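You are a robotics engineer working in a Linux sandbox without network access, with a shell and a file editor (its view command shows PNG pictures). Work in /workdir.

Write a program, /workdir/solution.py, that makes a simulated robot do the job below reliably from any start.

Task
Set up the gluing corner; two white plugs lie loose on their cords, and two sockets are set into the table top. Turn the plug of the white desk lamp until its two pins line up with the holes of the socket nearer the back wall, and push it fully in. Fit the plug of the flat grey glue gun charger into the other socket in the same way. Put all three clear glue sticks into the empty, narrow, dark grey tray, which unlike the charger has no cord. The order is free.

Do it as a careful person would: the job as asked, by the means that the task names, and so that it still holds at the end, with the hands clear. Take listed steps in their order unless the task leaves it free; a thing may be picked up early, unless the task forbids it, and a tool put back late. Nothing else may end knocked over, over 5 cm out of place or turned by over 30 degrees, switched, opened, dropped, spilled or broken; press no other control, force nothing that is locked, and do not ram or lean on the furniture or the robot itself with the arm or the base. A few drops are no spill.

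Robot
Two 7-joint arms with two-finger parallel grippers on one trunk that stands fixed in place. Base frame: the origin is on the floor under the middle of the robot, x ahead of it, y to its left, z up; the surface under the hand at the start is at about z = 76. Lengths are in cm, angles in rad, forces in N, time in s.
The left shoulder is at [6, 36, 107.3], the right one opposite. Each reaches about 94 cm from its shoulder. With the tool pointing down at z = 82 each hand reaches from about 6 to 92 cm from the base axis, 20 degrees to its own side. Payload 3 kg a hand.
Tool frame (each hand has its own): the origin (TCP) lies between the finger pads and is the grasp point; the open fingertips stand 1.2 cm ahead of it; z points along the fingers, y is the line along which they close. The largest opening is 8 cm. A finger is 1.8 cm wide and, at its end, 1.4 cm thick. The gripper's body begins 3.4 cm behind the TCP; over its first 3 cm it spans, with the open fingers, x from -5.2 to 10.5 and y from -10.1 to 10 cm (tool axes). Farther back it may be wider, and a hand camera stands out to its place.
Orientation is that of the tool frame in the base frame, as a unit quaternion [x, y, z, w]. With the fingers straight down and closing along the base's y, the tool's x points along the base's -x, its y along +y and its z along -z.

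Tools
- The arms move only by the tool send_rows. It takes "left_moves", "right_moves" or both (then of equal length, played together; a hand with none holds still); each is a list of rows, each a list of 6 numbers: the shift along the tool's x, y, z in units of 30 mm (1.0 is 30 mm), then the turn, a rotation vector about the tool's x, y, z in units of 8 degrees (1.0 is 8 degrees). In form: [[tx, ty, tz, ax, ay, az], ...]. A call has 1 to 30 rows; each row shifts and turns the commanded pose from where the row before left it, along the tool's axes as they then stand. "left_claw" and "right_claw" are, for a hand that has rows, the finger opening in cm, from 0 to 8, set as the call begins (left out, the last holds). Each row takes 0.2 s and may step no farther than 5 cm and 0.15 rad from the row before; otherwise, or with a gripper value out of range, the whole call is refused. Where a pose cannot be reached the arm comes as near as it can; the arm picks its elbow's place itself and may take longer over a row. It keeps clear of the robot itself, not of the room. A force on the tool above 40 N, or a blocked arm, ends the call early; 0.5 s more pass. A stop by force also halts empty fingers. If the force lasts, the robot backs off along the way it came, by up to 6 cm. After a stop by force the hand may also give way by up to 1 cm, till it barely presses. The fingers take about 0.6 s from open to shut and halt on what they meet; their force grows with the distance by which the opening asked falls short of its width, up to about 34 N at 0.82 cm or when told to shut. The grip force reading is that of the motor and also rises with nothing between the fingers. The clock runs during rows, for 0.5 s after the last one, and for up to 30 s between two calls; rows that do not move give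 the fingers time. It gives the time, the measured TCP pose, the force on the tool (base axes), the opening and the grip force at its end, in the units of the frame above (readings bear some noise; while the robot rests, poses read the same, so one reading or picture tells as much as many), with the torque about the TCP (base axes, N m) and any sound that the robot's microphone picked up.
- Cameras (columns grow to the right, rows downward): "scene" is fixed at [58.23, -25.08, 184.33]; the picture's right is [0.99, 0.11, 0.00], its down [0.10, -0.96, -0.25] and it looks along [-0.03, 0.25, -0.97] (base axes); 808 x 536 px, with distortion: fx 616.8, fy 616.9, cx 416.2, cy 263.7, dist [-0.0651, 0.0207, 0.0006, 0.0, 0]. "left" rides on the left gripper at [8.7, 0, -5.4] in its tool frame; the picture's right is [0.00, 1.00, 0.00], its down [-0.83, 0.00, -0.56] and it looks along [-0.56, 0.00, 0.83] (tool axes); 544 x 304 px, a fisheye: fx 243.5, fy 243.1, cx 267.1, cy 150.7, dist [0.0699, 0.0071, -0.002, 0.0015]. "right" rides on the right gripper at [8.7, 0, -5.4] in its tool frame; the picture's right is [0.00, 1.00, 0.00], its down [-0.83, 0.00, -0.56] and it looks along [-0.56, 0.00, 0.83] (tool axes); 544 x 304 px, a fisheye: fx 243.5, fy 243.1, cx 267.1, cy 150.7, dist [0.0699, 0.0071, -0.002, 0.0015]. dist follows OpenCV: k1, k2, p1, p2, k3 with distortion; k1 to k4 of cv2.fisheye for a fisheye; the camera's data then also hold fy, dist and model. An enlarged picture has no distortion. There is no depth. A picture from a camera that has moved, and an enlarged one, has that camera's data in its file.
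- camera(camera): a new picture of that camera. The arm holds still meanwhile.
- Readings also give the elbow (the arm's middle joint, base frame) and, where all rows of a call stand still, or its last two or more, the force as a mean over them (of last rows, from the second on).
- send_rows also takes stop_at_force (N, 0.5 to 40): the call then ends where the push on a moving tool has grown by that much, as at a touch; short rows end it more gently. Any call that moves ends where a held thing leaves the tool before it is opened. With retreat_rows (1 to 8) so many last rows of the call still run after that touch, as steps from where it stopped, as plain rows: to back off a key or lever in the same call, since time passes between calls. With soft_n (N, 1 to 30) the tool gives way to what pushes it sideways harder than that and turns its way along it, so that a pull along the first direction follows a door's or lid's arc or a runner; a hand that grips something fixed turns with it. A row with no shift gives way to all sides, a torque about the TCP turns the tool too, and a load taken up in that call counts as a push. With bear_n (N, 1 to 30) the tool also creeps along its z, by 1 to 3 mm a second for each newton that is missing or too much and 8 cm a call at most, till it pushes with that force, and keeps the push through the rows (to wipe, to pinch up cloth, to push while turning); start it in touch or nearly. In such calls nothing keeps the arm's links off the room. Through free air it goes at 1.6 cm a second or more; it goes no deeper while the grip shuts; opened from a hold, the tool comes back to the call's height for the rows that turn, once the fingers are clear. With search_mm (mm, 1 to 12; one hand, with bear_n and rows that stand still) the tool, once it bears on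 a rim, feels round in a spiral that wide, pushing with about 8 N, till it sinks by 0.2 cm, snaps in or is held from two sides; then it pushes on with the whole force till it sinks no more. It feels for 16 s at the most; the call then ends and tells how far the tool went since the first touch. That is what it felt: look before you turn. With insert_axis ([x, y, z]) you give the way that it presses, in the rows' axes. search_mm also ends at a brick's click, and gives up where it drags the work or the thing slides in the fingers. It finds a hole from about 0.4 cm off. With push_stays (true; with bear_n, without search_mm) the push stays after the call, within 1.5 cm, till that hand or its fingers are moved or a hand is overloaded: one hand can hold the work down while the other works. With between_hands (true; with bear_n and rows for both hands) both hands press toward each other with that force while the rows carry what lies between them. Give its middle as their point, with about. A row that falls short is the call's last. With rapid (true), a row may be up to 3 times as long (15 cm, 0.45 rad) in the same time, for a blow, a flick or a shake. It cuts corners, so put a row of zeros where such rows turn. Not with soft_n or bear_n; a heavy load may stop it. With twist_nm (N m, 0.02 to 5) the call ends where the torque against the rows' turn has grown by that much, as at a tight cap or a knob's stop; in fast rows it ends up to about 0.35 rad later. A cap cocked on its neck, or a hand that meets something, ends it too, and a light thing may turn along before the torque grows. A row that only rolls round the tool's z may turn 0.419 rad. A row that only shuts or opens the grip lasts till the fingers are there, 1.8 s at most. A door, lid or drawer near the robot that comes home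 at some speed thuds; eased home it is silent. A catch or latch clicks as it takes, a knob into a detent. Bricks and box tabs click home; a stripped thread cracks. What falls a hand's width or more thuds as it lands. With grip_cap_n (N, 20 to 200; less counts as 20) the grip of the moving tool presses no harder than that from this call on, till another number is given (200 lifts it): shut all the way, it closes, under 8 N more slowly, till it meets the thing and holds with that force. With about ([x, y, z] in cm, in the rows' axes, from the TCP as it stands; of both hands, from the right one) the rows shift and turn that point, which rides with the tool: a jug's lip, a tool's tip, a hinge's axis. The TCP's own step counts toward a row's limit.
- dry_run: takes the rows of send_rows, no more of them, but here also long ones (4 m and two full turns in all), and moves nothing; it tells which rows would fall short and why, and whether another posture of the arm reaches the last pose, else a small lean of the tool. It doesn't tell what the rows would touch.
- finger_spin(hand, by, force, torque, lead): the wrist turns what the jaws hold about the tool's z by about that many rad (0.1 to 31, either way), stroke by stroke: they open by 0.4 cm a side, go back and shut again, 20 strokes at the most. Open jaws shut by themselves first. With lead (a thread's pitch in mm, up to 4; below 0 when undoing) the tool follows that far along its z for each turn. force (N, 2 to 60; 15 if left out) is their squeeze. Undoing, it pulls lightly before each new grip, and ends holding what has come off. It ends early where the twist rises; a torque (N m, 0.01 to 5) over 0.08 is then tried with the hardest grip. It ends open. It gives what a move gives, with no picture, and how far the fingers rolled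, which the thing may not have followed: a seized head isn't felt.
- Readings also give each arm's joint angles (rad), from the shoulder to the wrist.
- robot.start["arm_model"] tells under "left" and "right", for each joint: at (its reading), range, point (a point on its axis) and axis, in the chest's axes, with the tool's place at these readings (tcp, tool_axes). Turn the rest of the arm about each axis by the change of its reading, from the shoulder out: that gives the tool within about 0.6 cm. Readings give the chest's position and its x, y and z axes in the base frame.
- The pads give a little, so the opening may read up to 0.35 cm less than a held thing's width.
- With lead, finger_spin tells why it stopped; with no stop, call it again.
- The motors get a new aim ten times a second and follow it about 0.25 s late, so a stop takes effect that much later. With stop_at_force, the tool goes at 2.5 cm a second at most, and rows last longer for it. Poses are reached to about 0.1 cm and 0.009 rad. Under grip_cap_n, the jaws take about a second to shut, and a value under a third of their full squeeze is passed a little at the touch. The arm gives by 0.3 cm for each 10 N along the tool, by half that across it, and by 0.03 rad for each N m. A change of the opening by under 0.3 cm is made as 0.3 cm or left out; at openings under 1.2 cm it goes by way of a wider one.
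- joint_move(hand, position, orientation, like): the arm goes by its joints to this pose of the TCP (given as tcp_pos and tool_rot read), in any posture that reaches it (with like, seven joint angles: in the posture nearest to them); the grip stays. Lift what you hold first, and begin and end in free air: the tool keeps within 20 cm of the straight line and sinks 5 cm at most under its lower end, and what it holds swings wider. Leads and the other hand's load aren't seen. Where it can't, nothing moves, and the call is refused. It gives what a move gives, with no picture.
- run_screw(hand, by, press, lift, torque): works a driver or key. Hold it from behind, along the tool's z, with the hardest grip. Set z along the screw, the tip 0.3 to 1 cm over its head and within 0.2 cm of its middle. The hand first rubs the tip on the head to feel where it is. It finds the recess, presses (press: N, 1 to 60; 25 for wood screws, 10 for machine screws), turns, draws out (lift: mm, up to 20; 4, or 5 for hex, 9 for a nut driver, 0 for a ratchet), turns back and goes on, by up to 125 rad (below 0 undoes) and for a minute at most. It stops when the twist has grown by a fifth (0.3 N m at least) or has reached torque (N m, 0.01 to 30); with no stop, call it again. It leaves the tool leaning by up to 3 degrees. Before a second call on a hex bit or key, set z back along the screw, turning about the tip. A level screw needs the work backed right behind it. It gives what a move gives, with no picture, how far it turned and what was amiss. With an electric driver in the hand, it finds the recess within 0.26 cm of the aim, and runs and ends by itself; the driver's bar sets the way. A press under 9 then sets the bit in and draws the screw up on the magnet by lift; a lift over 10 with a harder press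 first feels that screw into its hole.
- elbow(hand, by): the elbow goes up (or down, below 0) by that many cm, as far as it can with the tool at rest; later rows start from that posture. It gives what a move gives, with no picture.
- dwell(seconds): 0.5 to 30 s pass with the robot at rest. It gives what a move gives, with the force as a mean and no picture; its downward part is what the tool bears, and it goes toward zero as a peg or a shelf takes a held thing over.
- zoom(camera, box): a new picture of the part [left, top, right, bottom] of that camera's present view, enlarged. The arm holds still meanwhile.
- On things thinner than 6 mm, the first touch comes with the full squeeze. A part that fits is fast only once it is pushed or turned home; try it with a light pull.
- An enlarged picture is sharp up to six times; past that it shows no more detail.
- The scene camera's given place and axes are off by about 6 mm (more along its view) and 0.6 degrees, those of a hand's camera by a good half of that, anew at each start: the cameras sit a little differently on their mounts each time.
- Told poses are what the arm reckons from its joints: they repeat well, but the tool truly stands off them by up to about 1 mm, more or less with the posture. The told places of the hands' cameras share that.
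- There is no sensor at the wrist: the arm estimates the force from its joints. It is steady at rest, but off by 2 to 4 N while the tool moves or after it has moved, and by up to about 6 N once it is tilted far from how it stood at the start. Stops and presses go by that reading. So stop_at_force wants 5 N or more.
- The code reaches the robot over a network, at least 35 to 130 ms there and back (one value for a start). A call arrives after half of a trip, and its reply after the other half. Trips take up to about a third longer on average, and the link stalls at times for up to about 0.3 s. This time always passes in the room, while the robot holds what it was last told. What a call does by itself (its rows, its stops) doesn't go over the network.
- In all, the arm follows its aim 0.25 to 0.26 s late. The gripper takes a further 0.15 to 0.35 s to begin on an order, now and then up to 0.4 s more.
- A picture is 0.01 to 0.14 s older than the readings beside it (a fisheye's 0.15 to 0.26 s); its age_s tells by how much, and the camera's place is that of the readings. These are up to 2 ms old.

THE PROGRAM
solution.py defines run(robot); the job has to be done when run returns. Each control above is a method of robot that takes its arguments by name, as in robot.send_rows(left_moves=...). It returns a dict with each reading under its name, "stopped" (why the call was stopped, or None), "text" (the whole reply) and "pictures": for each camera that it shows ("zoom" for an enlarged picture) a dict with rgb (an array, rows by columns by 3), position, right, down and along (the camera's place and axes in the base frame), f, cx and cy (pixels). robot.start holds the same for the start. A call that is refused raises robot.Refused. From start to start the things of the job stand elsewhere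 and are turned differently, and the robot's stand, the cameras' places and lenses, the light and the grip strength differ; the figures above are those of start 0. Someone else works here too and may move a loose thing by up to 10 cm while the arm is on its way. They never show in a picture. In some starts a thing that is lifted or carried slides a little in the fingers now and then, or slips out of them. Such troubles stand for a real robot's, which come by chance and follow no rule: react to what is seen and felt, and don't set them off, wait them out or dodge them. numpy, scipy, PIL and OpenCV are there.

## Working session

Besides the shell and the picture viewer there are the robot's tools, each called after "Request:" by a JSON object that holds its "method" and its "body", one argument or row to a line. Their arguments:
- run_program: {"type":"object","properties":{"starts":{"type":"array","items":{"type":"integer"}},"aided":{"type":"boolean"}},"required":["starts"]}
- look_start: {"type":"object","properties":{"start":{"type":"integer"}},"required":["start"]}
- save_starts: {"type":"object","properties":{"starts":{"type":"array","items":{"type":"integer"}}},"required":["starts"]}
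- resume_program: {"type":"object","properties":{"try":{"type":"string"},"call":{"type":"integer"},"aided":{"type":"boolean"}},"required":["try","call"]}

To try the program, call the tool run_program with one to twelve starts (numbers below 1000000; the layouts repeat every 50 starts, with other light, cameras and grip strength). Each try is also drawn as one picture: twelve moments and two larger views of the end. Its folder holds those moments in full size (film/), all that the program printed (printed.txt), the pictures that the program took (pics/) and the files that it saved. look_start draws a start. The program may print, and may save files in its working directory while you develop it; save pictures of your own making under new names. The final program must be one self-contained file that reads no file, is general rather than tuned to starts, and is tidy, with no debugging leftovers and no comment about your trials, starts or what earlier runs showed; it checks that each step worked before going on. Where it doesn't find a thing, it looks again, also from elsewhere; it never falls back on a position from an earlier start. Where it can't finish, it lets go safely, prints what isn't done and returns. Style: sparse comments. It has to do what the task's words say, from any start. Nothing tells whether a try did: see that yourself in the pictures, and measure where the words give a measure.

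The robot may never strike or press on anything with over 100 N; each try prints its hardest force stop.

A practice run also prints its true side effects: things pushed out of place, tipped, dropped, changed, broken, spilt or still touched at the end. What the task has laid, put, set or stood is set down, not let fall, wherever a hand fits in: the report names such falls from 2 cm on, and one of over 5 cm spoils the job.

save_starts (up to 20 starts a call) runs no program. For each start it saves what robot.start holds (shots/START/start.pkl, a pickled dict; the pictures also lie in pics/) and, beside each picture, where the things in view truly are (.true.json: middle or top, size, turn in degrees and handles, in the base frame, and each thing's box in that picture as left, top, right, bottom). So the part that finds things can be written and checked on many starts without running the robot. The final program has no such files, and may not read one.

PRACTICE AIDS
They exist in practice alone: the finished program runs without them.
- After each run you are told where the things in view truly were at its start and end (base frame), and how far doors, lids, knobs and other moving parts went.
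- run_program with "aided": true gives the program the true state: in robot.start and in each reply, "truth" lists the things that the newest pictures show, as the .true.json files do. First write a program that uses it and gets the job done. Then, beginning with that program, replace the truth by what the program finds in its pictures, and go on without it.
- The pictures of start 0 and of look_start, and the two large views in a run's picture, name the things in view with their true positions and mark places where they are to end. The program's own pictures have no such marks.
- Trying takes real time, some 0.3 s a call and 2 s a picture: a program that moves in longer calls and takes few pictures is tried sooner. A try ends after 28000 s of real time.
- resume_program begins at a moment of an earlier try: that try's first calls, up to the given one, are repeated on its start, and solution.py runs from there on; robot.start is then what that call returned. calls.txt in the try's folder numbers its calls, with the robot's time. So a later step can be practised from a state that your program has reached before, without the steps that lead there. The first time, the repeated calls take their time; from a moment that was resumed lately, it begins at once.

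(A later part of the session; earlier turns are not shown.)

Request:
{"method": "run_program", "body": {
  "starts": [315,316,317,321,322,323,325,326,328,330,331,333],
  "aided": true
}}

```text
start 315: the program ran to its end; ended at 216 s after 146 calls; force stops 0; side effects: none; picture: runs/019_start315/film.png
truly, at the start (base frame, cm): glue gun charger plug middle [75.9, -36.5, 78.1], turned -128.0 degrees; socket middle [66.2, -38.7, 75.8], turned -134.0 degrees; craft lamp plug middle [74.5, -25.0, 78.1], turned -23.0 degrees; socket middle [80.3, -52.1, 75.8], turned -134.0 degrees; hot glue stick middle [66.5, 30.9, 76.3], turned 138.0 degrees; glue stick tray top [54.6, -2.6, 76.2], turned 93.0 degrees; hot glue stick middle [54.1, -18.6, 76.3], turned -32.0 degrees; hot glue stick middle [62.7, 21.3, 76.3], turned 81.0 degrees; spray paint button middle [63.4, -67.7, 104.4], slid to -0.0 (shut 0.0, open 0.2); glue gun charger cord middle [68.8, -28.5, 77.4]; silver spray paint middle [63.4, -67.7, 95.8], turned -134.0 degrees; polishing cloth middle [39.6, -63.3, 88.3], its own corners [[39.3, -44.9, 88.3], [21.8, -62.7, 88.3], [39.6, -80.6, 88.3], [57.1, -62.8, 88.4]], 100% lying open; glue stick tray middle [54.6, -2.6, 76.9], turned 93.0 degrees; craft lamp cord middle [79.8, -34.4, 77.4]; glue gun charger middle [69.1, -16.7, 77.0], turned -134.0 degrees; spray bottle middle [53.0, -77.2, 101.5], turned -134.0 degrees
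truly, at the end (base frame, cm): glue gun charger plug middle [66.2, -38.7, 77.2], turned -134.0 degrees; socket middle [66.2, -38.7, 75.8], turned -134.0 degrees; craft lamp plug middle [80.3, -52.1, 77.3], turned 47.0 degrees; socket middle [80.3, -52.1, 75.8], turned -134.0 degrees; hot glue stick middle [53.1, -2.5, 76.6], turned 92.0 degrees; glue stick tray top [54.8, -2.6, 76.2], turned 93.0 degrees; hot glue stick middle [54.9, -2.5, 76.6], turned -86.0 degrees; hot glue stick middle [56.8, -2.4, 76.6], turned 96.0 degrees; polishing cloth middle [39.6, -63.3, 88.3], its own corners [[39.3, -44.9, 88.3], [21.8, -62.7, 88.3], [39.6, -80.6, 88.3], [57.1, -62.8, 88.4]], 100% lying open; spray paint button middle [63.4, -67.7, 104.4], slid to -0.0 (shut 0.0, open 0.2); silver spray paint middle [63.4, -67.7, 95.8], turned -134.0 degrees; spray bottle middle [53.0, -77.2, 101.5], turned -134.0 degrees; glue gun charger cord middle [61.1, -29.5, 76.9]; thread spool middle [40.5, -90.7, 98.6], turned 26.0 degrees; second left findings cabinet drawer middle [42.5, -92.7, 105.5], slid to 0.0 (shut 0.0, open 12.5)
truly, parts that move: spray paint button slides from 0 (shut) to 2 (open) mm: -0 at the start, -0 to -0 on the way, -0 at the end; top craft chest drawer slides from 0 (shut) to 343 (open) mm: 0 at the start, 0 to 0 on the way, 0 at the end; glue gun switch slides from 0 (shut) to 7 (open) mm: 0 at the start, 0 to 0 on the way, 0 at the end; lamp key slides from 0 (shut) to 2 (open) mm: -0 at the start, -0 to -0 on the way, -0 at the end; second left findings cabinet drawer slides from 0 (shut) to 125 (open) mm: 0 at the start, 0 to 0 on the way, 0 at the end

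start 316: the program ran to its end; ended at 421 s after 255 calls; force stops 1, the hardest at 46 N; side effects: none; picture: runs/019_start316/film.png
truly, at the start (base frame, cm): glue gun charger plug middle [63.4, -7.2, 78.1], turned -44.0 degrees; socket middle [75.6, -23.5, 75.8], turned -130.0 degrees; craft lamp plug middle [84.7, -13.5, 78.0], turned -121.0 degrees; socket middle [90.5, -36.0, 75.8], turned -130.0 degrees; hot glue stick middle [68.7, 33.8, 76.3], turned -59.0 degrees; glue stick tray top [64.5, 8.3, 76.2], turned -26.0 degrees; hot glue stick middle [43.2, -1.9, 76.3], turned -74.0 degrees; hot glue stick middle [57.6, 14.6, 76.3], turned 55.0 degrees; polishing cloth middle [50.6, -49.8, 88.3], its own corners [[49.2, -31.5, 88.3], [32.9, -50.4, 88.3], [51.8, -67.1, 88.3], [68.1, -48.2, 88.4]], 100% lying open; spray paint button middle [74.7, -52.7, 104.4], slid to -0.0 (shut 0.0, open 0.2); silver spray paint middle [74.7, -52.7, 95.8], turned -130.0 degrees; glue stick tray middle [64.5, 8.3, 76.9], turned -26.0 degrees; spray bottle middle [64.9, -62.8, 101.5], turned -130.0 degrees; glue gun charger cord middle [66.6, -9.5, 78.1]; silicone glue mat middle [90.3, 19.6, 76.1], turned -127.0 degrees; glue gun trigger middle [89.2, 50.6, 83.6], slid to -0.0 (shut 0.0, open 0.8)
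truly, at the end (base frame, cm): glue gun charger plug middle [75.6, -23.6, 77.2], turned 50.0 degrees; socket middle [75.6, -23.5, 75.8], turned -130.0 degrees; craft lamp plug middle [90.5, -36.0, 77.2], turned -130.0 degrees; socket middle [90.5, -36.0, 75.8], turned -130.0 degrees; hot glue stick middle [65.0, 8.9, 76.5], turned -27.0 degrees; glue stick tray top [65.4, 8.5, 76.2], turned -27.0 degrees; hot glue stick middle [64.5, 8.0, 76.5], turned -26.0 degrees; hot glue stick middle [65.4, 8.1, 77.0], turned -27.0 degrees; polishing cloth middle [50.6, -49.8, 88.3], its own corners [[49.2, -31.5, 88.3], [32.9, -50.4, 88.3], [51.8, -67.1, 88.3], [68.1, -48.2, 88.4]], 100% lying open; spray bottle middle [64.9, -62.8, 101.5], turned -130.0 degrees; thread spool middle [53.3, -77.2, 98.6], turned 30.0 degrees; second left findings cabinet drawer middle [55.5, -79.0, 105.5], slid to 0.0 (shut 0.0, open 12.5); spray paint button middle [74.7, -52.7, 104.4], slid to -0.0 (shut 0.0, open 0.2); top left findings cabinet drawer middle [55.5, -79.0, 112.8], slid to 0.0 (shut 0.0, open 12.5); thread spool middle [53.3, -77.2, 91.3], turned -130.0 degrees; third left findings cabinet drawer middle [55.5, -79.0, 98.2], slid to 0.0 (shut 0.0, open 12.5)
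truly, parts that move: spray paint button slides from 0 (shut) to 2 (open) mm: -0 at the start, -0 to -0 on the way, -0 at the end; glue gun trigger slides from 0 (shut) to 8 (open) mm: -0 at the start, -0 to -0 on the way, -0 at the end; second left findings cabinet drawer slides from 0 (shut) to 125 (open) mm: 0 at the start, 0 to 0 on the way, 0 at the end; top left findings cabinet drawer slides from 0 (shut) to 125 (open) mm: 0 at the start, 0 to 0 on the way, 0 at the end; third left findings cabinet drawer slides from 0 (shut) to 125 (open) mm: 0 at the start, 0 to 0 on the way, 0 at the end; top craft chest drawer slides from 0 (shut) to 343 (open) mm: 0 at the start, 0 to 0 on the way, 0 at the end; lamp key slides from 0 (shut) to 2 (open) mm: -0 at the start, -0 to -0 on the way, -0 at the end
Setback (sticks): the fingers came down on something
Setback (charger): the plug is not squarely in the fingers
Setback (sticks): the fingers came down on something
Setback (charger): the plug is not squarely in the fingers
Setback (sticks): the fingers came down on something

start 317: the program ran to its end; ended at 277 s after 166 calls; force stops 0; side effects: none; picture: runs/019_start317/film.png
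truly, at the start (base frame, cm): glue gun charger plug middle [46.7, -29.2, 78.1], turned -75.0 degrees; socket middle [70.9, -29.4, 75.8], turned -94.0 degrees; craft lamp plug middle [66.6, -13.3, 78.1], turned 98.0 degrees; socket middle [90.4, -30.6, 75.8], turned -94.0 degrees; hot glue stick middle [24.8, 24.4, 76.3], turned -133.0 degrees; glue stick tray top [37.6, -10.4, 76.2], turned 39.0 degrees; hot glue stick middle [49.0, -16.4, 76.3], turned -56.0 degrees; hot glue stick middle [30.7, 13.1, 76.3], turned 13.0 degrees; silicone glue mat middle [57.3, 14.1, 76.1], turned -91.0 degrees; glue gun charger cord middle [46.2, -25.4, 77.0]; glue gun charger middle [56.5, -14.1, 77.2], turned -127.0 degrees; polishing cloth middle [66.3, -65.4, 88.3], its own corners [[54.4, -51.5, 88.3], [52.4, -76.4, 88.3], [77.5, -78.6, 88.3], [79.5, -53.8, 88.4]], 100% lying open; spray paint button middle [87.4, -53.5, 104.4], slid to -0.0 (shut 0.0, open 0.2); silver spray paint middle [87.4, -53.5, 95.8], turned -94.0 degrees; lamp arm middle [84.6, 16.5, 117.2], turned to -60.0 degrees (shut -60.0, open 60.0); glue stick tray middle [37.6, -10.4, 76.9], turned 39.0 degrees
truly, at the end (base frame, cm): glue gun charger plug middle [70.9, -29.4, 77.2], turned -93.0 degrees; socket middle [70.9, -29.4, 75.8], turned -94.0 degrees; craft lamp plug middle [90.4, -30.6, 77.2], turned 87.0 degrees; socket middle [90.4, -30.6, 75.8], turned -94.0 degrees; hot glue stick middle [37.7, -10.7, 76.6], turned -145.0 degrees; glue stick tray top [37.9, -10.7, 76.2], turned 40.0 degrees; hot glue stick middle [37.4, -9.6, 76.6], turned -143.0 degrees; hot glue stick middle [36.6, -8.9, 76.5], turned 40.0 degrees; glue gun trigger middle [38.1, 38.4, 83.6], slid to -0.0 (shut 0.0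, open 0.8); cordless glue gun middle [37.9, 36.6, 82.4], turned -94.0 degrees; three-stone rhinestone strip middle [53.6, 54.0, 76.1], turned -147.0 degrees; jewelled butterfly candle holder middle [60.7, 48.7, 77.8], turned 150.0 degrees; four-stone rhinestone strip middle [56.3, 56.7, 76.1], turned 102.0 degrees; four-stone rhinestone strip middle [56.9, 56.9, 76.1], turned 104.0 degrees; four-stone rhinestone strip middle [57.4, 57.1, 76.1], turned 102.0 degrees; polishing cloth middle [66.3, -65.4, 88.3], its own corners [[54.4, -51.5, 88.3], [52.4, -76.4, 88.3], [77.5, -78.6, 88.3], [79.5, -53.8, 88.4]], 100% lying open
truly, parts that move: spray paint button slides from 0 (shut) to 2 (open) mm: -0 at the start, -0 to -0 on the way, -0 at the end; lamp arm turns from -60 (shut) to 60 (open) degrees: -60 at the start, -60 to -60 on the way, -60 at the end; lamp key slides from 0 (shut) to 2 (open) mm: -0 at the start, -0 to -0 on the way, -0 at the end; glue gun trigger slides from 0 (shut) to 8 (open) mm: -0 at the start, -0 to -0 on the way, -0 at the end; glue gun switch slides from 0 (shut) to 7 (open) mm: 0 at the start, 0 to 0 on the way, 0 at the end

start 321: the program ran to its end; ended at 267 s after 161 calls; force stops 0; side effects: none; picture: runs/019_start321/film.png
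truly, at the start (base frame, cm): glue gun charger plug middle [81.0, -25.0, 78.1], turned -177.0 degrees; socket middle [72.8, -19.7, 75.8], turned -94.0 degrees; craft lamp plug middle [74.9, -2.5, 78.1], turned -175.0 degrees; socket middle [92.2, -21.2, 75.8], turned -94.0 degrees; hot glue stick middle [34.7, 23.2, 76.3], turned -93.0 degrees; glue stick tray top [40.4, 8.2, 76.2], turned -3.0 degrees; hot glue stick middle [21.9, -20.0, 76.3], turned -89.0 degrees; hot glue stick middle [27.7, 6.7, 76.3], turned 138.0 degrees; silicone glue mat middle [59.8, 24.0, 76.1], turned -92.0 degrees; lamp arm middle [87.2, 26.0, 117.2], turned to -60.0 degrees (shut -60.0, open 60.0); polishing cloth middle [67.6, -55.6, 88.3], its own corners [[55.9, -41.5, 88.3], [53.5, -66.3, 88.3], [78.6, -69.0, 88.3], [81.0, -44.2, 88.4]], 100% lying open; spray paint button middle [88.9, -44.0, 104.4], slid to -0.0 (shut 0.0, open 0.2); silver spray paint middle [88.9, -44.0, 95.8], turned -94.0 degrees; plain butterfly candle holder middle [89.3, 24.2, 81.4], turned -102.0 degrees; glue gun charger cord middle [76.6, -16.5, 77.9]; spray bottle trigger middle [87.1, -54.3, 110.5], turned to -0.0 degrees (shut 0.0, open 20.0)
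truly, at the end (base frame, cm): glue gun charger plug middle [72.8, -19.7, 77.2], turned 86.0 degrees; socket middle [72.8, -19.7, 75.8], turned -94.0 degrees; craft lamp plug middle [92.2, -21.2, 77.2], turned -94.0 degrees; socket middle [92.2, -21.2, 75.8], turned -94.0 degrees; hot glue stick middle [40.4, 7.8, 76.5], turned 177.0 degrees; glue stick tray top [40.4, 8.4, 76.2], turned -3.0 degrees; hot glue stick middle [40.2, 8.2, 77.1], turned -4.0 degrees; hot glue stick middle [40.1, 8.7, 76.5], turned 175.0 degrees; glue gun trigger middle [41.0, 48.7, 83.6], slid to -0.0 (shut 0.0, open 0.8); cordless glue gun middle [40.9, 46.8, 82.4], turned -94.0 degrees; polishing cloth middle [67.6, -55.6, 88.3], its own corners [[55.9, -41.5, 88.3], [53.5, -66.3, 88.3], [78.6, -69.0, 88.3], [81.0, -44.2, 88.4]], 100% lying open; three-stone rhinestone strip middle [56.8, 64.0, 76.1], turned -148.0 degrees; jewelled butterfly candle holder middle [63.8, 58.6, 77.8], turned 150.0 degrees; four-stone rhinestone strip middle [59.6, 66.6, 76.1], turned 101.0 degrees; four-stone rhinestone strip middle [60.1, 66.9, 76.1], turned 103.0 degrees; three-stone rhinestone strip middle [59.2, 68.4, 76.1], turned 108.0 degrees
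truly, parts that move: lamp arm turns from -60 (shut) to 60 (open) degrees: -60 at the start, -60 to -60 on the way, -60 at the end; spray paint button slides from 0 (shut) to 2 (open) mm: -0 at the start, -0 to -0 on the way, -0 at the end; spray bottle trigger turns from 0 (shut) to 20 (open) degrees: -0 at the start, -0 to -0 on the way, -0 at the end; lamp key slides from 0 (shut) to 2 (open) mm: -0 at the start, -0 to -0 on the way, -0 at the end; glue gun trigger slides from 0 (shut) to 8 (open) mm: -0 at the start, -0 to -0 on the way, -0 at the end; glue gun switch slides from 0 (shut) to 7 (open) mm: 0 at the start, 0 to 0 on the way, 0 at the end
Setback (lamp): the thing slipped or was held back

start 322: the program ran to its end; ended at 270 s after 167 calls; force stops 1, the hardest at 59 N; side effects: none; picture: runs/019_start322/film.png
truly, at the start (base frame, cm): glue gun charger plug middle [50.2, -22.5, 78.1], turned 65.0 degrees; socket middle [71.7, -30.0, 75.8], turned -93.0 degrees; craft lamp plug middle [80.7, -24.4, 78.1], turned 146.0 degrees; socket middle [91.1, -31.0, 75.8], turned -93.0 degrees; hot glue stick middle [38.8, 2.5, 76.3], turned -140.0 degrees; glue stick tray top [41.7, -10.9, 76.2], turned -88.0 degrees; hot glue stick middle [41.2, -20.8, 76.3], turned -169.0 degrees; hot glue stick middle [32.3, -10.7, 76.3], turned -70.0 degrees; glue gun charger cord middle [58.3, -23.2, 77.2]; glue stick tray middle [41.7, -10.9, 76.9], turned -88.0 degrees; glue gun charger middle [59.6, -11.3, 77.0], turned -93.0 degrees; silicone glue mat middle [57.7, 13.4, 76.1], turned -91.0 degrees; polishing cloth middle [67.4, -65.9, 88.3], its own corners [[55.3, -52.2, 88.3], [53.5, -77.1, 88.3], [78.7, -79.1, 88.3],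 [80.4, -54.3, 88.4]], 100% lying open; lamp arm middle [85.0, 16.0, 117.2], turned to -60.0 degrees (shut -60.0, open 60.0); glue gun trigger middle [38.3, 37.6, 83.6], slid to -0.0 (shut 0.0, open 0.8)
truly, at the end (base frame, cm): glue gun charger plug middle [71.7, -30.0, 77.2], turned 87.0 degrees; socket middle [71.7, -30.0, 75.8], turned -93.0 degrees; craft lamp plug middle [91.1, -31.0, 77.2], turned -93.0 degrees; socket middle [91.1, -31.0, 75.8], turned -93.0 degrees; hot glue stick middle [44.5, -10.8, 76.5], turned -88.0 degrees; glue stick tray top [42.2, -10.9, 76.2], turned -88.0 degrees; hot glue stick middle [41.8, -10.8, 76.6], turned -88.0 degrees; hot glue stick middle [40.3, -10.8, 76.6], turned -90.0 degrees; glue gun trigger middle [38.3, 37.6, 83.6], slid to -0.0 (shut 0.0, open 0.8); cordless glue gun middle [38.2, 35.8, 82.4], turned -93.0 degrees; jewelled butterfly candle holder middle [60.8, 48.0, 77.8], turned 151.0 degrees; large rhinestone sheet middle [59.9, 57.8, 76.0], turned -76.0 degrees; tweezers middle [56.6, 65.9, 76.5], turned 4.0 degrees; tweezers leg middle [55.9, 66.4, 76.4], turned to -0.0 degrees (shut 0.0, open 4.0); wax gem picker middle [58.0, 69.4, 76.3], turned -7.0 degrees; polishing cloth middle [67.4, -65.9, 88.3], its own corners [[55.3, -52.2, 88.3], [53.5, -77.1, 88.3], [78.7, -79.1, 88.3], [80.4, -54.3, 88.4]], 100% lying open
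truly, parts that move: lamp arm turns from -60 (shut) to 60 (open) degrees: -60 at the start, -60 to -60 on the way, -60 at the end; glue gun trigger slides from 0 (shut) to 8 (open) mm: -0 at the start, -0 to -0 on the way, -0 at the end; spray paint button slides from 0 (shut) to 2 (open) mm: -0 at the start, -0 to -0 on the way, -0 at the end; lamp key slides from 0 (shut) to 2 (open) mm: -0 at the start, -0 to -0 on the way, -0 at the end; tweezers leg turns from 0 (shut) to 4 (open) degrees: -0 at the start, -0 to -0 on the way, -0 at the end

start 323: the program ran to its end; ended at 314 s after 202 calls; force stops 0; side effects: none; picture: runs/019_start323/film.png
truly, at the start (base frame, cm): glue gun charger plug middle [61.3, 0.3, 78.1], turned 22.0 degrees; socket middle [72.8, -22.3, 75.8], turned -128.0 degrees; craft lamp plug middle [82.7, -21.0, 78.1], turned 159.0 degrees; socket middle [88.1, -34.3, 75.8], turned -128.0 degrees; hot glue stick middle [69.6, 33.1, 76.3], turned -53.0 degrees; glue stick tray top [60.6, 11.7, 76.2], turned -129.0 degrees; hot glue stick middle [39.4, -2.9, 76.3], turned -63.0 degrees; hot glue stick middle [54.9, 21.4, 76.3], turned 36.0 degrees; glue stick tray middle [60.6, 11.7, 76.9], turned -129.0 degrees; glue gun charger cord middle [65.7, -7.0, 77.4]; polishing cloth middle [48.6, -49.3, 88.3], its own corners [[46.6, -31.1, 88.3], [30.9, -50.5, 88.3], [50.4, -66.6, 88.3], [66.0, -47.2, 88.4]], 100% lying open; glue gun charger middle [73.6, -0.1, 77.0], turned -128.0 degrees; spray paint button middle [72.8, -51.5, 104.4], slid to -0.0 (shut 0.0, open 0.2); silver spray paint middle [72.8, -51.5, 95.8], turned -128.0 degrees; craft lamp cord middle [88.5, -19.5, 77.0]; silicone glue mat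 middle [86.1, 21.3, 76.1], turned -126.0 degrees
truly, at the end (base frame, cm): glue gun charger plug middle [72.8, -22.3, 77.2], turned 52.0 degrees; socket middle [72.8, -22.3, 75.8], turned -128.0 degrees; craft lamp plug middle [88.1, -34.3, 77.2], turned -128.0 degrees; socket middle [88.1, -34.3, 75.8], turned -128.0 degrees; hot glue stick middle [58.8, 13.9, 76.5], turned -129.0 degrees; glue stick tray top [60.2, 12.1, 76.2], turned -129.0 degrees; hot glue stick middle [60.5, 12.4, 76.5], turned -129.0 degrees; hot glue stick middle [61.0, 11.5, 76.6], turned 52.0 degrees; polishing cloth middle [48.6, -49.3, 88.3], its own corners [[46.6, -31.1, 88.3], [30.9, -50.5, 88.3], [50.4, -66.6, 88.3], [66.0, -47.2, 88.4]], 100% lying open; spray bottle middle [63.3, -61.9, 101.5], turned -128.0 degrees; acrylic ice crystal middle [52.0, -76.6, 104.5], turned -164.0 degrees; thread spool middle [52.2, -76.6, 98.6], turned 32.0 degrees; spray paint button middle [72.8, -51.5, 104.4], slid to -0.0 (shut 0.0, open 0.2); second left findings cabinet drawer middle [54.4, -78.3, 105.5], slid to 0.0 (shut 0.0, open 12.5); thread spool middle [52.2, -76.6, 91.3], turned -128.0 degrees; third left findings cabinet drawer middle [54.4, -78.3, 98.2], slid to 0.0 (shut 0.0, open 12.5)
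truly, parts that move: spray paint button slides from 0 (shut) to 2 (open) mm: -0 at the start, -0 to -0 on the way, -0 at the end; top craft chest drawer slides from 0 (shut) to 343 (open) mm: 0 at the start, 0 to 0 on the way, 0 at the end; lamp key slides from 0 (shut) to 2 (open) mm: -0 at the start, -0 to -0 on the way, -0 at the end; glue gun trigger slides from 0 (shut) to 8 (open) mm: -0 at the start, -0 to -0 on the way, -0 at the end; glue gun switch slides from 0 (shut) to 7 (open) mm: 0 at the start, 0 to 0 on the way, 0 at the end; second left findings cabinet drawer slides from 0 (shut) to 125 (open) mm: 0 at the start, 0 to 0 on the way, 0 at the end; third left findings cabinet drawer slides from 0 (shut) to 125 (open) mm: 0 at the start, 0 to 0 on the way, 0 at the end
Setback (sticks): the glue stick is not where it was
Setback (charger): the thing slipped or was held back

start 325: the program ran to its end; ended at 265 s after 157 calls; force stops 0; side effects: none; picture: runs/019_start325/film.png
truly, at the start (base frame, cm): glue gun charger plug middle [68.3, -11.9, 78.1], turned -104.0 degrees; socket middle [73.1, -29.3, 75.8], turned -92.0 degrees; craft lamp plug middle [88.2, -18.5, 78.1], turned -127.0 degrees; socket middle [92.6, -30.1, 75.8], turned -92.0 degrees; hot glue stick middle [26.0, 19.7, 76.3], turned -77.0 degrees; glue stick tray top [39.8, -6.6, 76.2], turned -163.0 degrees; hot glue stick middle [26.2, -13.9, 76.3], turned 70.0 degrees; hot glue stick middle [25.5, -2.8, 76.3], turned 17.0 degrees; lamp arm middle [85.8, 16.8, 117.2], turned to -60.0 degrees (shut -60.0, open 60.0); silicone glue mat middle [58.5, 13.9, 76.1], turned -90.0 degrees; plain butterfly candle holder middle [87.9, 15.1, 81.4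], turned -100.0 degrees; glue gun charger cord middle [63.9, -16.0, 78.3]; short candle glass middle [83.7, 34.8, 79.2], turned -92.0 degrees; glue gun charger middle [60.8, -10.8, 77.0], turned -92.0 degrees; glue stick tray middle [39.8, -6.6, 76.9], turned -163.0 degrees; glue gun trigger middle [38.8, 37.7, 83.6], slid to -0.0 (shut 0.0, open 0.8)
truly, at the end (base frame, cm): glue gun charger plug middle [73.1, -29.3, 77.2], turned -92.0 degrees; socket middle [73.1, -29.3, 75.8], turned -92.0 degrees; craft lamp plug middle [92.6, -30.1, 77.2], turned -92.0 degrees; socket middle [92.6, -30.1, 75.8], turned -92.0 degrees; hot glue stick middle [38.8, -4.9, 76.6], turned -162.0 degrees; glue stick tray top [39.8, -6.7, 76.2], turned -163.0 degrees; hot glue stick middle [39.7, -6.8, 76.6], turned 19.0 degrees; hot glue stick middle [40.5, -8.5, 76.6], turned 19.0 degrees; glue gun trigger middle [38.8, 37.7, 83.6], slid to -0.0 (shut 0.0, open 0.8); cordless glue gun middle [38.7, 35.9, 82.4], turned -92.0 degrees; three-stone rhinestone strip middle [53.9, 53.7, 76.1], turned -146.0 degrees; jewelled butterfly candle holder middle [61.1, 48.5, 77.8], turned 152.0 degrees; four-stone rhinestone strip middle [57.1, 54.4, 76.1], turned 103.0 degrees; four-stone rhinestone strip middle [56.6, 56.4, 76.1], turned 103.0 degrees; four-stone rhinestone strip middle [57.6, 54.6, 76.1], turned 102.0 degrees; three-stone rhinestone strip middle [56.1, 58.2, 76.1], turned 110.0 degrees
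truly, parts that move: lamp arm turns from -60 (shut) to 60 (open) degrees: -60 at the start, -60 to -60 on the way, -60 at the end; glue gun trigger slides from 0 (shut) to 8 (open) mm: -0 at the start, -0 to -0 on the way, -0 at the end; spray paint button slides from 0 (shut) to 2 (open) mm: -0 at the start, -0 to -0 on the way, -0 at the end; lamp key slides from 0 (shut) to 2 (open) mm: -0 at the start, -0 to -0 on the way, -0 at the end; glue gun switch slides from 0 (shut) to 7 (open) mm: 0 at the start, 0 to 0 on the way, 0 at the end

start 326: the program ran to its end; ended at 214 s after 146 calls; force stops 0; side effects: none; picture: runs/019_start326/film.png
truly, at the start (base frame, cm): glue gun charger plug middle [77.3, -26.7, 78.1], turned 153.0 degrees; socket middle [72.6, -23.4, 75.8], turned -130.0 degrees; craft lamp plug middle [90.0, -23.7, 78.1], turned -125.0 degrees; socket middle [87.6, -35.9, 75.8], turned -130.0 degrees; hot glue stick middle [78.8, 30.0, 76.3], turned -112.0 degrees; glue stick tray top [56.3, 15.5, 76.2], turned -112.0 degrees; hot glue stick middle [50.5, 23.5, 76.3], turned -100.0 degrees; hot glue stick middle [63.2, 32.6, 76.3], turned 55.0 degrees; polishing cloth middle [47.7, -49.8, 88.3], its own corners [[46.2, -31.5, 88.3], [29.9, -50.4, 88.3], [48.9, -67.1, 88.3], [65.1, -48.2, 88.4]], 100% lying open; silver spray paint middle [71.7, -52.6, 95.8], turned -130.0 degrees; glue stick tray middle [56.3, 15.5, 76.9], turned -112.0 degrees; glue gun charger cord middle [79.2, -17.8, 78.3]; spray bottle middle [62.0, -62.8, 101.5], turned -130.0 degrees; craft lamp cord middle [89.1, -22.6, 77.1]; silicone glue mat middle [87.2, 19.7, 76.1], turned -127.0 degrees; glue gun charger middle [86.8, -8.9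, 77.1], turned -119.0 degrees
truly, at the end (base frame, cm): glue gun charger plug middle [72.6, -23.4, 77.2], turned 50.0 degrees; socket middle [72.6, -23.4, 75.8], turned -130.0 degrees; craft lamp plug middle [87.6, -35.9, 77.2], turned -130.0 degrees; socket middle [87.6, -35.9, 75.8], turned -130.0 degrees; hot glue stick middle [56.0, 15.7, 76.6], turned -115.0 degrees; glue stick tray top [55.3, 15.8, 76.2], turned -112.0 degrees; hot glue stick middle [53.3, 17.0, 76.5], turned -112.0 degrees; hot glue stick middle [53.8, 16.6, 76.6], turned 68.0 degrees; polishing cloth middle [47.7, -49.8, 88.3], its own corners [[46.2, -31.5, 88.3], [29.9, -50.4, 88.3], [48.9, -67.1, 88.3], [65.1, -48.2, 88.4]], 100% lying open; spray bottle middle [62.0, -62.8, 101.5], turned -130.0 degrees; thread spool middle [50.4, -77.1, 98.6], turned 30.0 degrees; second left findings cabinet drawer middle [52.6, -78.9, 105.5], slid to 0.0 (shut 0.0, open 12.5); silver spray paint middle [71.7, -52.6, 95.8], turned -130.0 degrees; thread spool middle [50.4, -77.1, 91.3], turned -130.0 degrees; third left findings cabinet drawer middle [52.6, -78.9, 98.2], slid to 0.0 (shut 0.0, open 12.5); top craft chest drawer middle [37.1, -65.5, 74.9], slid to 0.0 (shut 0.0, open 34.3)
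truly, parts that move: lamp key slides from 0 (shut) to 2 (open) mm: -0 at the start, -0 to -0 on the way, -0 at the end; top craft chest drawer slides from 0 (shut) to 343 (open) mm: 0 at the start, 0 to 0 on the way, 0 at the end; glue gun switch slides from 0 (shut) to 7 (open) mm: 0 at the start, 0 to 0 on the way, 0 at the end; glue gun trigger slides from 0 (shut) to 8 (open) mm: -0 at the start, -0 to -0 on the way, -0 at the end; second left findings cabinet drawer slides from 0 (shut) to 125 (open) mm: 0 at the start, 0 to 0 on the way, 0 at the end; third left findings cabinet drawer slides from 0 (shut) to 125 (open) mm: 0 at the start, 0 to 0 on the way, 0 at the end

start 328: the program ran to its end; ended at 306 s after 190 calls; force stops 0; side effects: none; picture: runs/019_start328/film.png
truly, at the start (base frame, cm): glue gun charger plug middle [60.6, -2.3, 78.1], turned -146.0 degrees; socket middle [75.0, -34.4, 75.8], turned -130.0 degrees; craft lamp plug middle [92.3, -17.2, 78.1], turned -22.0 degrees; socket middle [89.9, -46.9, 75.8], turned -130.0 degrees; hot glue stick middle [71.1, 27.0, 76.3], turned -173.0 degrees; glue stick tray top [67.5, 7.3, 76.2], turned 15.0 degrees; hot glue stick middle [49.3, -0.8, 76.3], turned 36.0 degrees; hot glue stick middle [58.8, 23.1, 76.3], turned 78.0 degrees; polishing cloth middle [49.9, -60.6, 88.3], its own corners [[48.5, -42.3, 88.3], [32.1, -61.1, 88.3], [51.0, -77.9, 88.3], [67.4, -59.1, 88.4]], 100% lying open; glue gun charger middle [51.1, -15.0, 77.0], turned 61.0 degrees; glue stick tray middle [67.5, 7.3, 76.9], turned 15.0 degrees; spray paint button middle [73.9, -63.6, 104.4], slid to -0.0 (shut 0.0, open 0.2); silver spray paint middle [73.9, -63.6, 95.8], turned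 -130.0 degrees; glue gun charger cord middle [55.0, -1.8, 78.6]; glue gun switch middle [90.1, 41.2, 89.1], slid to 0.0 (shut 0.0, open 0.7); glue gun trigger middle [88.9, 39.7, 83.6], slid to -0.0 (shut 0.0, open 0.8)
truly, at the end (base frame, cm): glue gun charger plug middle [75.0, -34.4, 77.2], turned 50.0 degrees; socket middle [75.0, -34.4, 75.8], turned -130.0 degrees; craft lamp plug middle [89.9, -46.9, 77.2], turned 50.0 degrees; socket middle [89.9, -46.9, 75.8], turned -130.0 degrees; hot glue stick middle [68.6, 6.0, 76.6], turned -163.0 degrees; glue stick tray top [67.6, 7.0, 76.2], turned 15.0 degrees; hot glue stick middle [67.6, 7.1, 76.5], turned 15.0 degrees; hot glue stick middle [67.2, 8.5, 76.6], turned 16.0 degrees; polishing cloth middle [49.9, -60.6, 88.3], its own corners [[48.5, -42.3, 88.3], [32.1, -61.1, 88.3], [51.0, -77.9, 88.3], [67.4, -59.1, 88.4]], 100% lying open; spray bottle middle [64.2, -73.6, 101.5], turned -130.0 degrees; spray paint button middle [73.9, -63.6, 104.4], slid to -0.0 (shut 0.0, open 0.2); silver spray paint middle [73.9, -63.6, 95.8], turned -130.0 degrees; top craft chest drawer middle [39.3, -76.2, 74.9], slid to 0.0 (shut 0.0, open 34.3); thread spool middle [52.5, -87.9, 98.6], turned 30.0 degrees; second left findings cabinet drawer middle [54.6, -89.8, 105.5], slid to 0.0 (shut 0.0, open 12.5); thread spool middle [52.5, -87.9, 91.3], turned -130.0 degrees
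truly, parts that move: spray paint button slides from 0 (shut) to 2 (open) mm: -0 at the start, -0 to -0 on the way, -0 at the end; glue gun switch slides from 0 (shut) to 7 (open) mm: 0 at the start, 0 to 0 on the way, 0 at the end; glue gun trigger slides from 0 (shut) to 8 (open) mm: -0 at the start, -0 to -0 on the way, -0 at the end; lamp key slides from 0 (shut) to 2 (open) mm: -0 at the start, -0 to -0 on the way, -0 at the end; top craft chest drawer slides from 0 (shut) to 343 (open) mm: 0 at the start, 0 to 0 on the way, 0 at the end; lamp arm turns from -60 (shut) to 60 (open) degrees: -60 at the start, -60 to -60 on the way, -60 at the end; second left findings cabinet drawer slides from 0 (shut) to 125 (open) mm: 0 at the start, 0 to 0 on the way, 0 at the end
Setback (sticks): the glue stick is not where it was

start 330: the program ran to its end; ended at 269 s after 154 calls; force stops 0; side effects: none; picture: runs/019_start330/film.png
truly, at the start (base frame, cm): glue gun charger plug middle [57.5, -24.0, 78.1], turned 150.0 degrees; socket middle [74.4, -19.5, 75.8], turned -94.0 degrees; craft lamp plug middle [85.4, -8.2, 78.1], turned -25.0 degrees; socket middle [93.9, -20.8, 75.8], turned -94.0 degrees; hot glue stick middle [31.2, 6.4, 76.3], turned -157.0 degrees; glue stick tray top [44.5, 4.1, 76.2], turned -162.0 degrees; hot glue stick middle [38.8, -22.2, 76.3], turned 40.0 degrees; hot glue stick middle [36.2, 16.5, 76.3], turned -55.0 degrees; polishing cloth middle [69.8, -55.5, 88.3], its own corners [[57.8, -41.6, 88.3], [55.8, -66.5, 88.3], [80.9, -68.8, 88.3], [82.9, -43.9, 88.4]], 100% lying open; silicone glue mat middle [60.9, 24.0, 76.1], turned -91.0 degrees; glue gun charger middle [62.7, -0.7, 77.0], turned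 -94.0 degrees; glue gun charger cord middle [62.3, -14.9, 77.3]; glue stick tray middle [44.5, 4.1, 76.9], turned -162.0 degrees; spray paint button middle [90.9, -43.7, 104.4], slid to -0.0 (shut 0.0, open 0.2); lamp arm middle [88.3, 26.3, 117.2], turned to -60.0 degrees (shut -60.0, open 60.0); silver spray paint middle [90.9, -43.7, 95.8], turned -94.0 degrees
truly, at the end (base frame, cm): glue gun charger plug middle [74.4, -19.5, 77.2], turned -94.0 degrees; socket middle [74.4, -19.5, 75.8], turned -94.0 degrees; craft lamp plug middle [93.9, -20.8, 77.2], turned -94.0 degrees; socket middle [93.9, -20.8, 75.8], turned -94.0 degrees; hot glue stick middle [45.1, 2.1, 76.6], turned -159.0 degrees; glue stick tray top [44.6, 3.8, 76.2], turned -162.0 degrees; hot glue stick middle [44.4, 3.8, 76.6], turned 19.0 degrees; hot glue stick middle [43.8, 5.8, 76.6], turned 18.0 degrees; glue gun switch middle [41.9, 50.3, 89.1], slid to 0.0 (shut 0.0, open 0.7); cordless glue gun middle [41.7, 46.5, 82.4], turned -94.0 degrees; polishing cloth middle [69.8, -55.5, 88.3], its own corners [[57.8, -41.6, 88.3], [55.8, -66.5, 88.3], [80.9, -68.8, 88.3], [82.9, -43.9, 88.4]], 100% lying open; three-stone rhinestone strip middle [57.4, 64.0, 76.1], turned -148.0 degrees; jewelled butterfly candle holder middle [64.4, 58.6, 77.8], turned 150.0 degrees; four-stone rhinestone strip middle [60.1, 66.6, 76.1], turned 102.0 degrees; four-stone rhinestone strip middle [60.7, 66.9, 76.1], turned 104.0 degrees; three-stone rhinestone strip middle [59.7, 68.4, 76.1], turned 108.0 degrees
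truly, parts that move: spray paint button slides from 0 (shut) to 2 (open) mm: -0 at the start, -0 to -0 on the way, -0 at the end; lamp arm turns from -60 (shut) to 60 (open) degrees: -60 at the start, -60 to -60 on the way, -60 at the end; lamp key slides from 0 (shut) to 2 (open) mm: -0 at the start, -0 to -0 on the way, -0 at the end; glue gun switch slides from 0 (shut) to 7 (open) mm: 0 at the start, 0 to 0 on the way, 0 at the end

start 331: the program ran to its end; ended at 241 s after 151 calls; force stops 0; side effects: none; picture: runs/019_start331/film.png
truly, at the start (base frame, cm): glue gun charger plug middle [49.2, -24.8, 78.1], turned 140.0 degrees; socket middle [74.9, -27.8, 75.8], turned -94.0 degrees; craft lamp plug middle [79.4, 1.1, 78.1], turned 53.0 degrees; socket middle [94.3, -29.2, 75.8], turned -94.0 degrees; hot glue stick middle [32.1, 15.5, 76.3], turned 68.0 degrees; glue stick tray top [43.5, -7.5, 76.2], turned -33.0 degrees; hot glue stick middle [37.7, -17.9, 76.3], turned 26.0 degrees; hot glue stick middle [27.0, 1.1, 76.3], turned -37.0 degrees; silicone glue mat middle [61.7, 15.9, 76.1], turned -92.0 degrees; glue gun charger cord middle [57.9, -20.0, 77.5]; lamp arm middle [89.1, 17.9, 117.2], turned to -60.0 degrees (shut -60.0, open 60.0); glue gun trigger middle [42.8, 40.4, 83.6], slid to -0.0 (shut 0.0, open 0.8); cordless glue gun middle [42.6, 38.5, 82.4], turned -94.0 degrees; glue stick tray middle [43.5, -7.5, 76.9], turned -33.0 degrees; glue gun charger middle [63.2, -8.9, 77.0], turned -94.0 degrees; plain butterfly candle holder middle [91.1, 16.1, 81.4], turned -102.0 degrees
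truly, at the end (base frame, cm): glue gun charger plug middle [74.8, -27.8, 77.3], turned -94.0 degrees; socket middle [74.9, -27.8, 75.8], turned -94.0 degrees; craft lamp plug middle [94.3, -29.2, 77.2], turned 86.0 degrees; socket middle [94.3, -29.2, 75.8], turned -94.0 degrees; hot glue stick middle [42.2, -9.3, 76.6], turned 146.0 degrees; glue stick tray top [43.5, -7.4, 76.2], turned -34.0 degrees; hot glue stick middle [42.5, -8.5, 76.6], turned -34.0 degrees; hot glue stick middle [43.4, -7.1, 76.6], turned -35.0 degrees; glue gun trigger middle [42.8, 40.4, 83.6], slid to -0.0 (shut 0.0, open 0.8); cordless glue gun middle [42.6, 38.5, 82.4], turned -94.0 degrees; three-stone rhinestone strip middle [58.5, 55.9, 76.1], turned -148.0 degrees; jewelled butterfly candle holder middle [65.5, 50.4, 77.8], turned 150.0 degrees; four-stone rhinestone strip middle [61.6, 56.4, 76.1], turned 102.0 degrees; polishing cloth middle [69.9, -63.7, 88.3], its own corners [[58.1, -49.7, 88.3], [55.8, -74.6, 88.3], [80.9, -77.1, 88.3], [83.2, -52.3, 88.4]], 100% lying open; four-stone rhinestone strip middle [61.2, 58.5, 76.1], turned 102.0 degrees; three-stone rhinestone strip middle [60.8, 60.3, 76.1], turned 108.0 degrees
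truly, parts that move: lamp arm turns from -60 (shut) to 60 (open) degrees: -60 at the start, -60 to -60 on the way, -60 at the end; glue gun trigger slides from 0 (shut) to 8 (open) mm: -0 at the start, -0 to -0 on the way, -0 at the end; lamp key slides from 0 (shut) to 2 (open) mm: -0 at the start, -0 to -0 on the way, -0 at the end

start 333: the program ran to its end; ended at 355 s after 223 calls; force stops 0; side effects: none; picture: runs/019_start333/film.png
truly, at the start (base frame, cm): glue gun charger plug middle [51.5, -36.3, 78.1], turned -44.0 degrees; socket middle [74.1, -34.2, 75.8], turned -91.0 degrees; craft lamp plug middle [75.3, -9.0, 78.1], turned -23.0 degrees; socket middle [93.6, -34.3, 75.8], turned -91.0 degrees; hot glue stick middle [30.8, 21.3, 76.3], turned 74.0 degrees; glue stick tray top [28.8, -0.6, 76.2], turned -88.0 degrees; hot glue stick middle [37.9, -38.5, 76.3], turned -147.0 degrees; hot glue stick middle [44.5, -6.1, 76.3], turned 79.0 degrees; glue gun charger cord middle [51.8, -36.4, 77.1]; silicone glue mat middle [58.2, 8.6, 76.1], turned -88.0 degrees; glue gun charger middle [59.0, -24.2, 77.0], turned -124.0 degrees; glue gun switch middle [37.8, 33.8, 89.1], slid to 0.0 (shut 0.0, open 0.7); glue gun trigger middle [37.8, 31.8, 83.6], slid to -0.0 (shut 0.0, open 0.8); glue stick tray middle [28.8, -0.6, 76.9], turned -88.0 degrees; cordless glue gun middle [37.7, 30.0, 82.4], turned -91.0 degrees; lamp arm middle [85.4, 12.4, 117.2], turned to -60.0 degrees (shut -60.0, open 60.0)
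truly, at the end (base frame, cm): glue gun charger plug middle [74.1, -34.1, 77.2], turned 90.0 degrees; socket middle [74.1, -34.2, 75.8], turned -91.0 degrees; craft lamp plug middle [93.6, -34.3, 77.2], turned 90.0 degrees; socket middle [93.6, -34.3, 75.8], turned -91.0 degrees; hot glue stick middle [29.3, -1.1, 76.6], turned 94.0 degrees; glue stick tray top [28.5, -0.6, 76.2], turned -87.0 degrees; hot glue stick middle [26.4, -0.9, 76.6], turned -88.0 degrees; hot glue stick middle [28.4, -0.8, 76.5], turned 94.0 degrees; glue gun switch middle [37.8, 33.8, 89.1], slid to 0.0 (shut 0.0, open 0.7); glue gun trigger middle [37.8, 31.8, 83.6], slid to -0.0 (shut 0.0, open 0.8); cordless glue gun middle [37.7, 30.0, 82.4], turned -91.0 degrees; three-stone rhinestone strip middle [52.4, 48.3, 76.1], turned -144.0 degrees; polishing cloth middle [71.5, -70.3, 88.3], its own corners [[58.8, -57.1, 88.3], [58.2, -82.0, 88.3], [83.4, -83.0, 88.3], [84.0, -58.0, 88.4]], 100% lying open; three-stone rhinestone strip middle [54.5, 52.8, 76.1], turned 112.0 degrees; four-stone rhinestone strip middle [55.0, 51.0, 76.1], turned 105.0 degrees; three-stone rhinestone strip middle [54.2, 54.2, 76.1], turned 120.0 degrees
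truly, parts that move: glue gun switch slides from 0 (shut) to 7 (open) mm: 0 at the start, 0 to 0 on the way, 0 at the end; glue gun trigger slides from 0 (shut) to 8 (open) mm: -0 at the start, -0 to -0 on the way, -0 at the end; lamp arm turns from -60 (shut) to 60 (open) degrees: -60 at the start, -60 to -60 on the way, -60 at the end; spray paint button slides from 0 (shut) to 2 (open) mm: -0 at the start, -0 to -0 on the way, -0 at the end; lamp key slides from 0 (shut) to 2 (open) mm: -0 at the start, -0 to -0 on the way, -0 at the end
Setback (charger): the plug does not go fully in
```

```bash
cd /workdir && cat src/g_robot.py && cat dev/dbg.py
```

```text
# ---------------------------------------------------------------- the robot

class Setback(Exception):
    """A step did not work out; the scene has to be looked at again."""


def waypoint(centre, frame):
    """A tool pose as six numbers: place, lean and azimuth."""
    swing, azimuth = swing_twist(frame)
    return np.concatenate([centre, swing[..., :2], azimuth[..., None]], -1)


def waypoint_frame(point):
    return from_swing_twist(point[..., 3:] * [1, 1, 0], point[..., 5])


def near_turn(point, other):
    """The same waypoint, its azimuth counted within half a turn of another's."""
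    return np.r_[point[:5], other[5] + wrap(point[5] - other[5])]


def step_count(a, b, shift, turn):
    return int(np.ceil(max(norm((b - a)[..., :3]).max() / shift, norm((b - a)[..., 3:]).max() / turn)))


class Rig:
    """Passes calls on to the robot and keeps its latest readings."""

    def __init__(self, robot):
        self.robot, self.state = robot, dict(robot.start)
        self.arms = [Arm(self, "right"), Arm(self, "left")]
        self.overhead = Camera(self, "scene")

    def call(self, name, **arguments):
        try:
            reply = getattr(self.robot, name)(**arguments)
        except self.robot.Refused as refusal:
            raise Setback(f"{name} was refused: {refusal}")
        if "clock" in reply:
            self.state = {key: value for key, value in self.state.items() if "mean" not in key}
            self.state.update(reply)
        note_call(name, arguments, reply)  # dbg
        return reply


class Camera:
    """Takes pictures and corrects them for the way the camera really sits."""

    def __init__(self, rig, name):
        self.rig, self.name = rig, name
        self.shift, self.turn = np.zeros(3), np.zeros(3)
        self.wide = View(rig.state["pictures"][name])

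    def present(self):
        return self.wide.corrected(self.shift, self.turn)

    def picture(self):
        self.wide = View(self.rig.call("camera", camera=self.name)["pictures"][self.name])
        return self.present()

    def enlarge(self, low, high):
        size = self.wide.size
        extent = np.minimum(high - low, size)
        low = np.clip(low, 0, size - extent)
        box = [int(value) for value in (*low, *(low + extent))]
        reply = self.rig.call("zoom", camera=self.name, box=box)
        return View(reply["pictures"]["zoom"]).corrected(self.shift, self.turn)

    def zoom(self, point, radius):
        view = self.present()
        middle = view.project(point)
        if not view.shows(point, -20):
            raise Setback(f"the {self.name} camera does not see the place")
        half = max(radius / norm(point - view.position) * view.focal[0] * 1.1, 45)
        half = half * np.array([1.5 if self.name == "scene" else 1, 1])
        return self.enlarge(middle - half, middle + half)

    def tiles(self, points, detail):
        """A plain picture, and enlarged ones that cover these points with pixels of about that size."""
        view = self.picture()
        px = view.project(points[view.shows(points, 0)])
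        if not len(px):
            return [view]
        side = min(1, detail / view.pixel(points.mean(0))) * view.size
        low, high = px.min(0) - 4, px.max(0) + 4
        counts = np.ceil((high - low) / side).astype(int)
        side = (high - low) / counts
        corners = [low + side * at for at in np.ndindex(*counts)]
        return [view] + [self.enlarge(corner - 5, corner + side + 5) for corner in corners
                         if ((px > corner) & (px < corner + side)).all(1).any()]


class HandCamera(Camera):
    def __init__(self, arm):
        super().__init__(arm.rig, arm.name)
        self.arm, self.calibrated = arm, False
        self.place, self.axes = arm.pose.local(self.wide.position), self.wide.axes @ arm.pose.frame

    def present(self):
        tool = self.arm.pose
        self.wide.position, self.wide.axes = tool.world(self.place), self.axes @ tool.frame.T
        return super().present()

    def calibrate(self):
        """Finds the camera's mounting error from the edges of the finger pads."""
        if self.calibrated:
            return
        tool, gap = self.arm.pose, self.arm.gap
        view = self.zoom(tool.centre, gap / 2 + 1.8)
        edge_map = EdgeMap(view, tool.centre, gap / 2 + 2.3)
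        ends = np.concatenate([(PAD_EDGES + [0, gap / 2, 0]) * [1, side, 1] for side in (-1, 1)])
        share = np.linspace(0.1, 0.9, 6)[:, None, None]
        points = tool.world(ends[:, 0] + share * (ends[:, 1] - ends[:, 0])).reshape(-1, 3)
        tangents = np.tile(unit(ends[:, 1] - ends[:, 0]) @ tool.frame.T, (6, 1))

        def score(x, slack):
            shift, turn = x[:, None, :3] @ view.axes, rot(x[:, 3:] @ view.axes)
            seen_at = (points - view.position - shift) @ turn + view.position
            doubt = norm(x[:, :3] / 0.35) ** 2 + norm(x[:, 3:] / 0.005) ** 2
            return edge_map.support(seen_at, tangents, slack).mean(1) - 0.002 * doubt

        x = np.zeros((5, 6))
        for slack, spread in ((0.2, 0.3), (0.08, 0.1), (0, 0.04)):
            x, values = climb(lambda x: score(x, slack), x, [spread] * 3 + [0.003] * 3, 9, 100)
        note("calibrate", self.name, x[0, :3], np.degrees(x[0, 3:]), values[0])  # dbg
        if values[0] > 0.4:
            self.shift, self.turn, self.calibrated = x[0, :3], x[0, 3:], True


class Arm:
    def __init__(self, rig, name):
        self.rig, self.name = rig, name
        self.side = 1 if name == "left" else -1
        self.chain = Chain(rig.state["arm_model"][name], np.array(rig.state["chest position"]))
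        self.camera = HandCamera(self)
        self.first = {"position": self.reading("tcp_pos").tolist(), "orientation": self.reading("tool_rot").tolist(),
                      "like": self.joints.tolist()}

    def reading(self, key):
        return np.array(self.rig.state[f"{self.name}_{key}"], float)

    @property
    def pose(self):
        return Pose(self.reading("tcp_pos"), Rotation.from_quat(self.reading("tool_rot")).as_matrix())

    @property
    def point(self):
        return waypoint(self.pose.centre, self.pose.frame)

    @property
    def joints(self):
        return self.reading("joint angles")

    @property
    def gap(self):
        return float(self.reading("finger_gap"))

    @property
    def force(self):
        return self.reading("mean force" if f"{self.name}_mean force" in self.rig.state else "ft_force")

    def send(self, rows, claw=None, **options):
        options[f"{self.name}_moves"] = np.asarray(rows, float).tolist()
        if claw is not None:
            options[f"{self.name}_claw"] = float(claw)
        return self.rig.call("send_rows", **options)

    def grip(self, claw):
        self.send(np.zeros((1, 6)), claw)

    def follow(self, path, claw=None, pace=1.0, **options):
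        """Moves through waypoints, the first of which is the present pose; True if it got to the end."""
        points = [path[0]]
        for a, b in zip(path[:-1], path[1:]):
            if norm(b - a) > 1e-4:
                points += list(np.linspace(a, b, step_count(a, b, 4 * pace, 0.13 * pace) + 1)[1:])
        points = np.array(points + points[-1:] * (len(points) == 1))
        while len(points) > 1:
            frames = waypoint_frame(points[:31])
            rows = np.concatenate([turned(inv(frames[:-1]), np.diff(points[:31, :3], axis=0)) / 3,
                                   np.degrees(rotvec(inv(frames[:-1]) @ frames[1:])) / 8], 1)
            reply = self.send(rows, claw, **options)
            if reply["stopped"]:
                return False
            short = re.search(r"out of reach.*?row (\d+)", reply["text"])
            points = points[max(int(short[1]), 1) if short else len(rows):].copy()
            if short:
                points[0] = near_turn(self.point, points[0])
                if step_count(points[0], points[min(1, len(points) - 1)], 4.9, 0.145) > 1:
                    return False
        return True

    def go(self, centre, frame=None, claw=None, pace=1.0, **options):
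        """A short, straight move."""
        goal = waypoint(np.asarray(centre, float), self.pose.frame if frame is None else frame)
        return self.follow([self.point, near_turn(goal, self.point)], claw, pace, **options)

    def unwind(self):
        """Goes back to the arm's first posture, by its joints once the hand is near there."""
        path = np.tile(self.point, (4, 1))
        path[1:, 2], path[2:, :2], path[3, 2] = max(path[0, 2], TRANSIT_Z + 3), self.first["position"][:2], 104
        self.follow(path)
        self.rig.call("joint_move", hand=self.name, **self.first)

    def nudge(self, shift, **options):
        """Shifts the commanded pose, which under load is not the measured one, and rests there."""
        count = int(norm(shift) / 0.3) + 1
        row = np.r_[shift @ self.pose.frame / 3 / count, 0, 0, 0]
        return self.send([row] * count + [np.zeros(6)] * 2, **options)




import re as _re, time as _time
_S = {"clock": 0, "n": 0, "truth": None, "pic": 0}


def _fmt(x):
    if isinstance(x, np.ndarray): return "[" + " ".join(_fmt(v) for v in x) + "]"
    if isinstance(x, (float, np.floating)): return f"{x:.2f}"
    if isinstance(x, (list, tuple)): return "(" + " ".join(_fmt(v) for v in x) + ")"
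    return str(x)


def note(*a):
    with open("log.txt", "a") as f:
        f.write(f"[{_S['n']} {_S['clock']:.0f}s] " + " ".join(_fmt(x) for x in a) + "\n")


def note_call(name, arguments, reply):
    _S["n"] += 1
    _S["clock"] = reply.get("clock", _S["clock"])
    if reply.get("truth"): _S["truth"] = reply["truth"]
    if reply.get("stopped"): note("   stopped:", reply["stopped"][:110])
    for line in reply["text"].split("\n"):
        if name not in ("zoom", "camera") and not line.startswith(("left_", "right_", "chest", "clock", "right joints", "left joints", "stopped in", "stops so far", "hardest press")):
            note("   text:", line[:200])


def check(name, centre, frame=None):
    things = [t for t in _S["truth"] or [] if t["name"].endswith(name) and "centre" in t and t.get("size")]
    if not things: return
    t = min(things, key=lambda t: norm(np.array(t["centre"]) - centre))
    extra = [] if frame is None else ["yaw err", wrap(np.degrees(bearing(frame[:, 0])) - t["yaw"], 360 if "plug" in name else 180), "tilt", np.degrees(np.arccos(min(frame[2, 2], 1))), "true", t["tilt"]]
    note("      TRUTH", t["name"], "err", centre - t["centre"], "z", t["centre"][2], *extra)


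def _plain(x):
    if isinstance(x, View):
        return ("view", {**{k: v for k, v in vars(x).items() if k not in ("rgb", "cache")}, "key": int(x.rgb[::7, ::11].astype(int).sum())})
    if isinstance(x, Pose): return ("pose", (x.centre, x.frame, x.score))
    if isinstance(x, Scene): return ("scene", {k: _plain(v) for k, v in vars(x).items()})
    if isinstance(x, dict): return ("dict", {k: _plain(v) for k, v in x.items()})
    if isinstance(x, (list, tuple)): return ("list", [_plain(v) for v in x])
    return ("raw", x)


def dump(kind, **things):
    import pickle
    with open("dump.pkl", "ab") as f:
        pickle.dump((kind, _S["n"], _S["truth"], _plain(things)), f)
```

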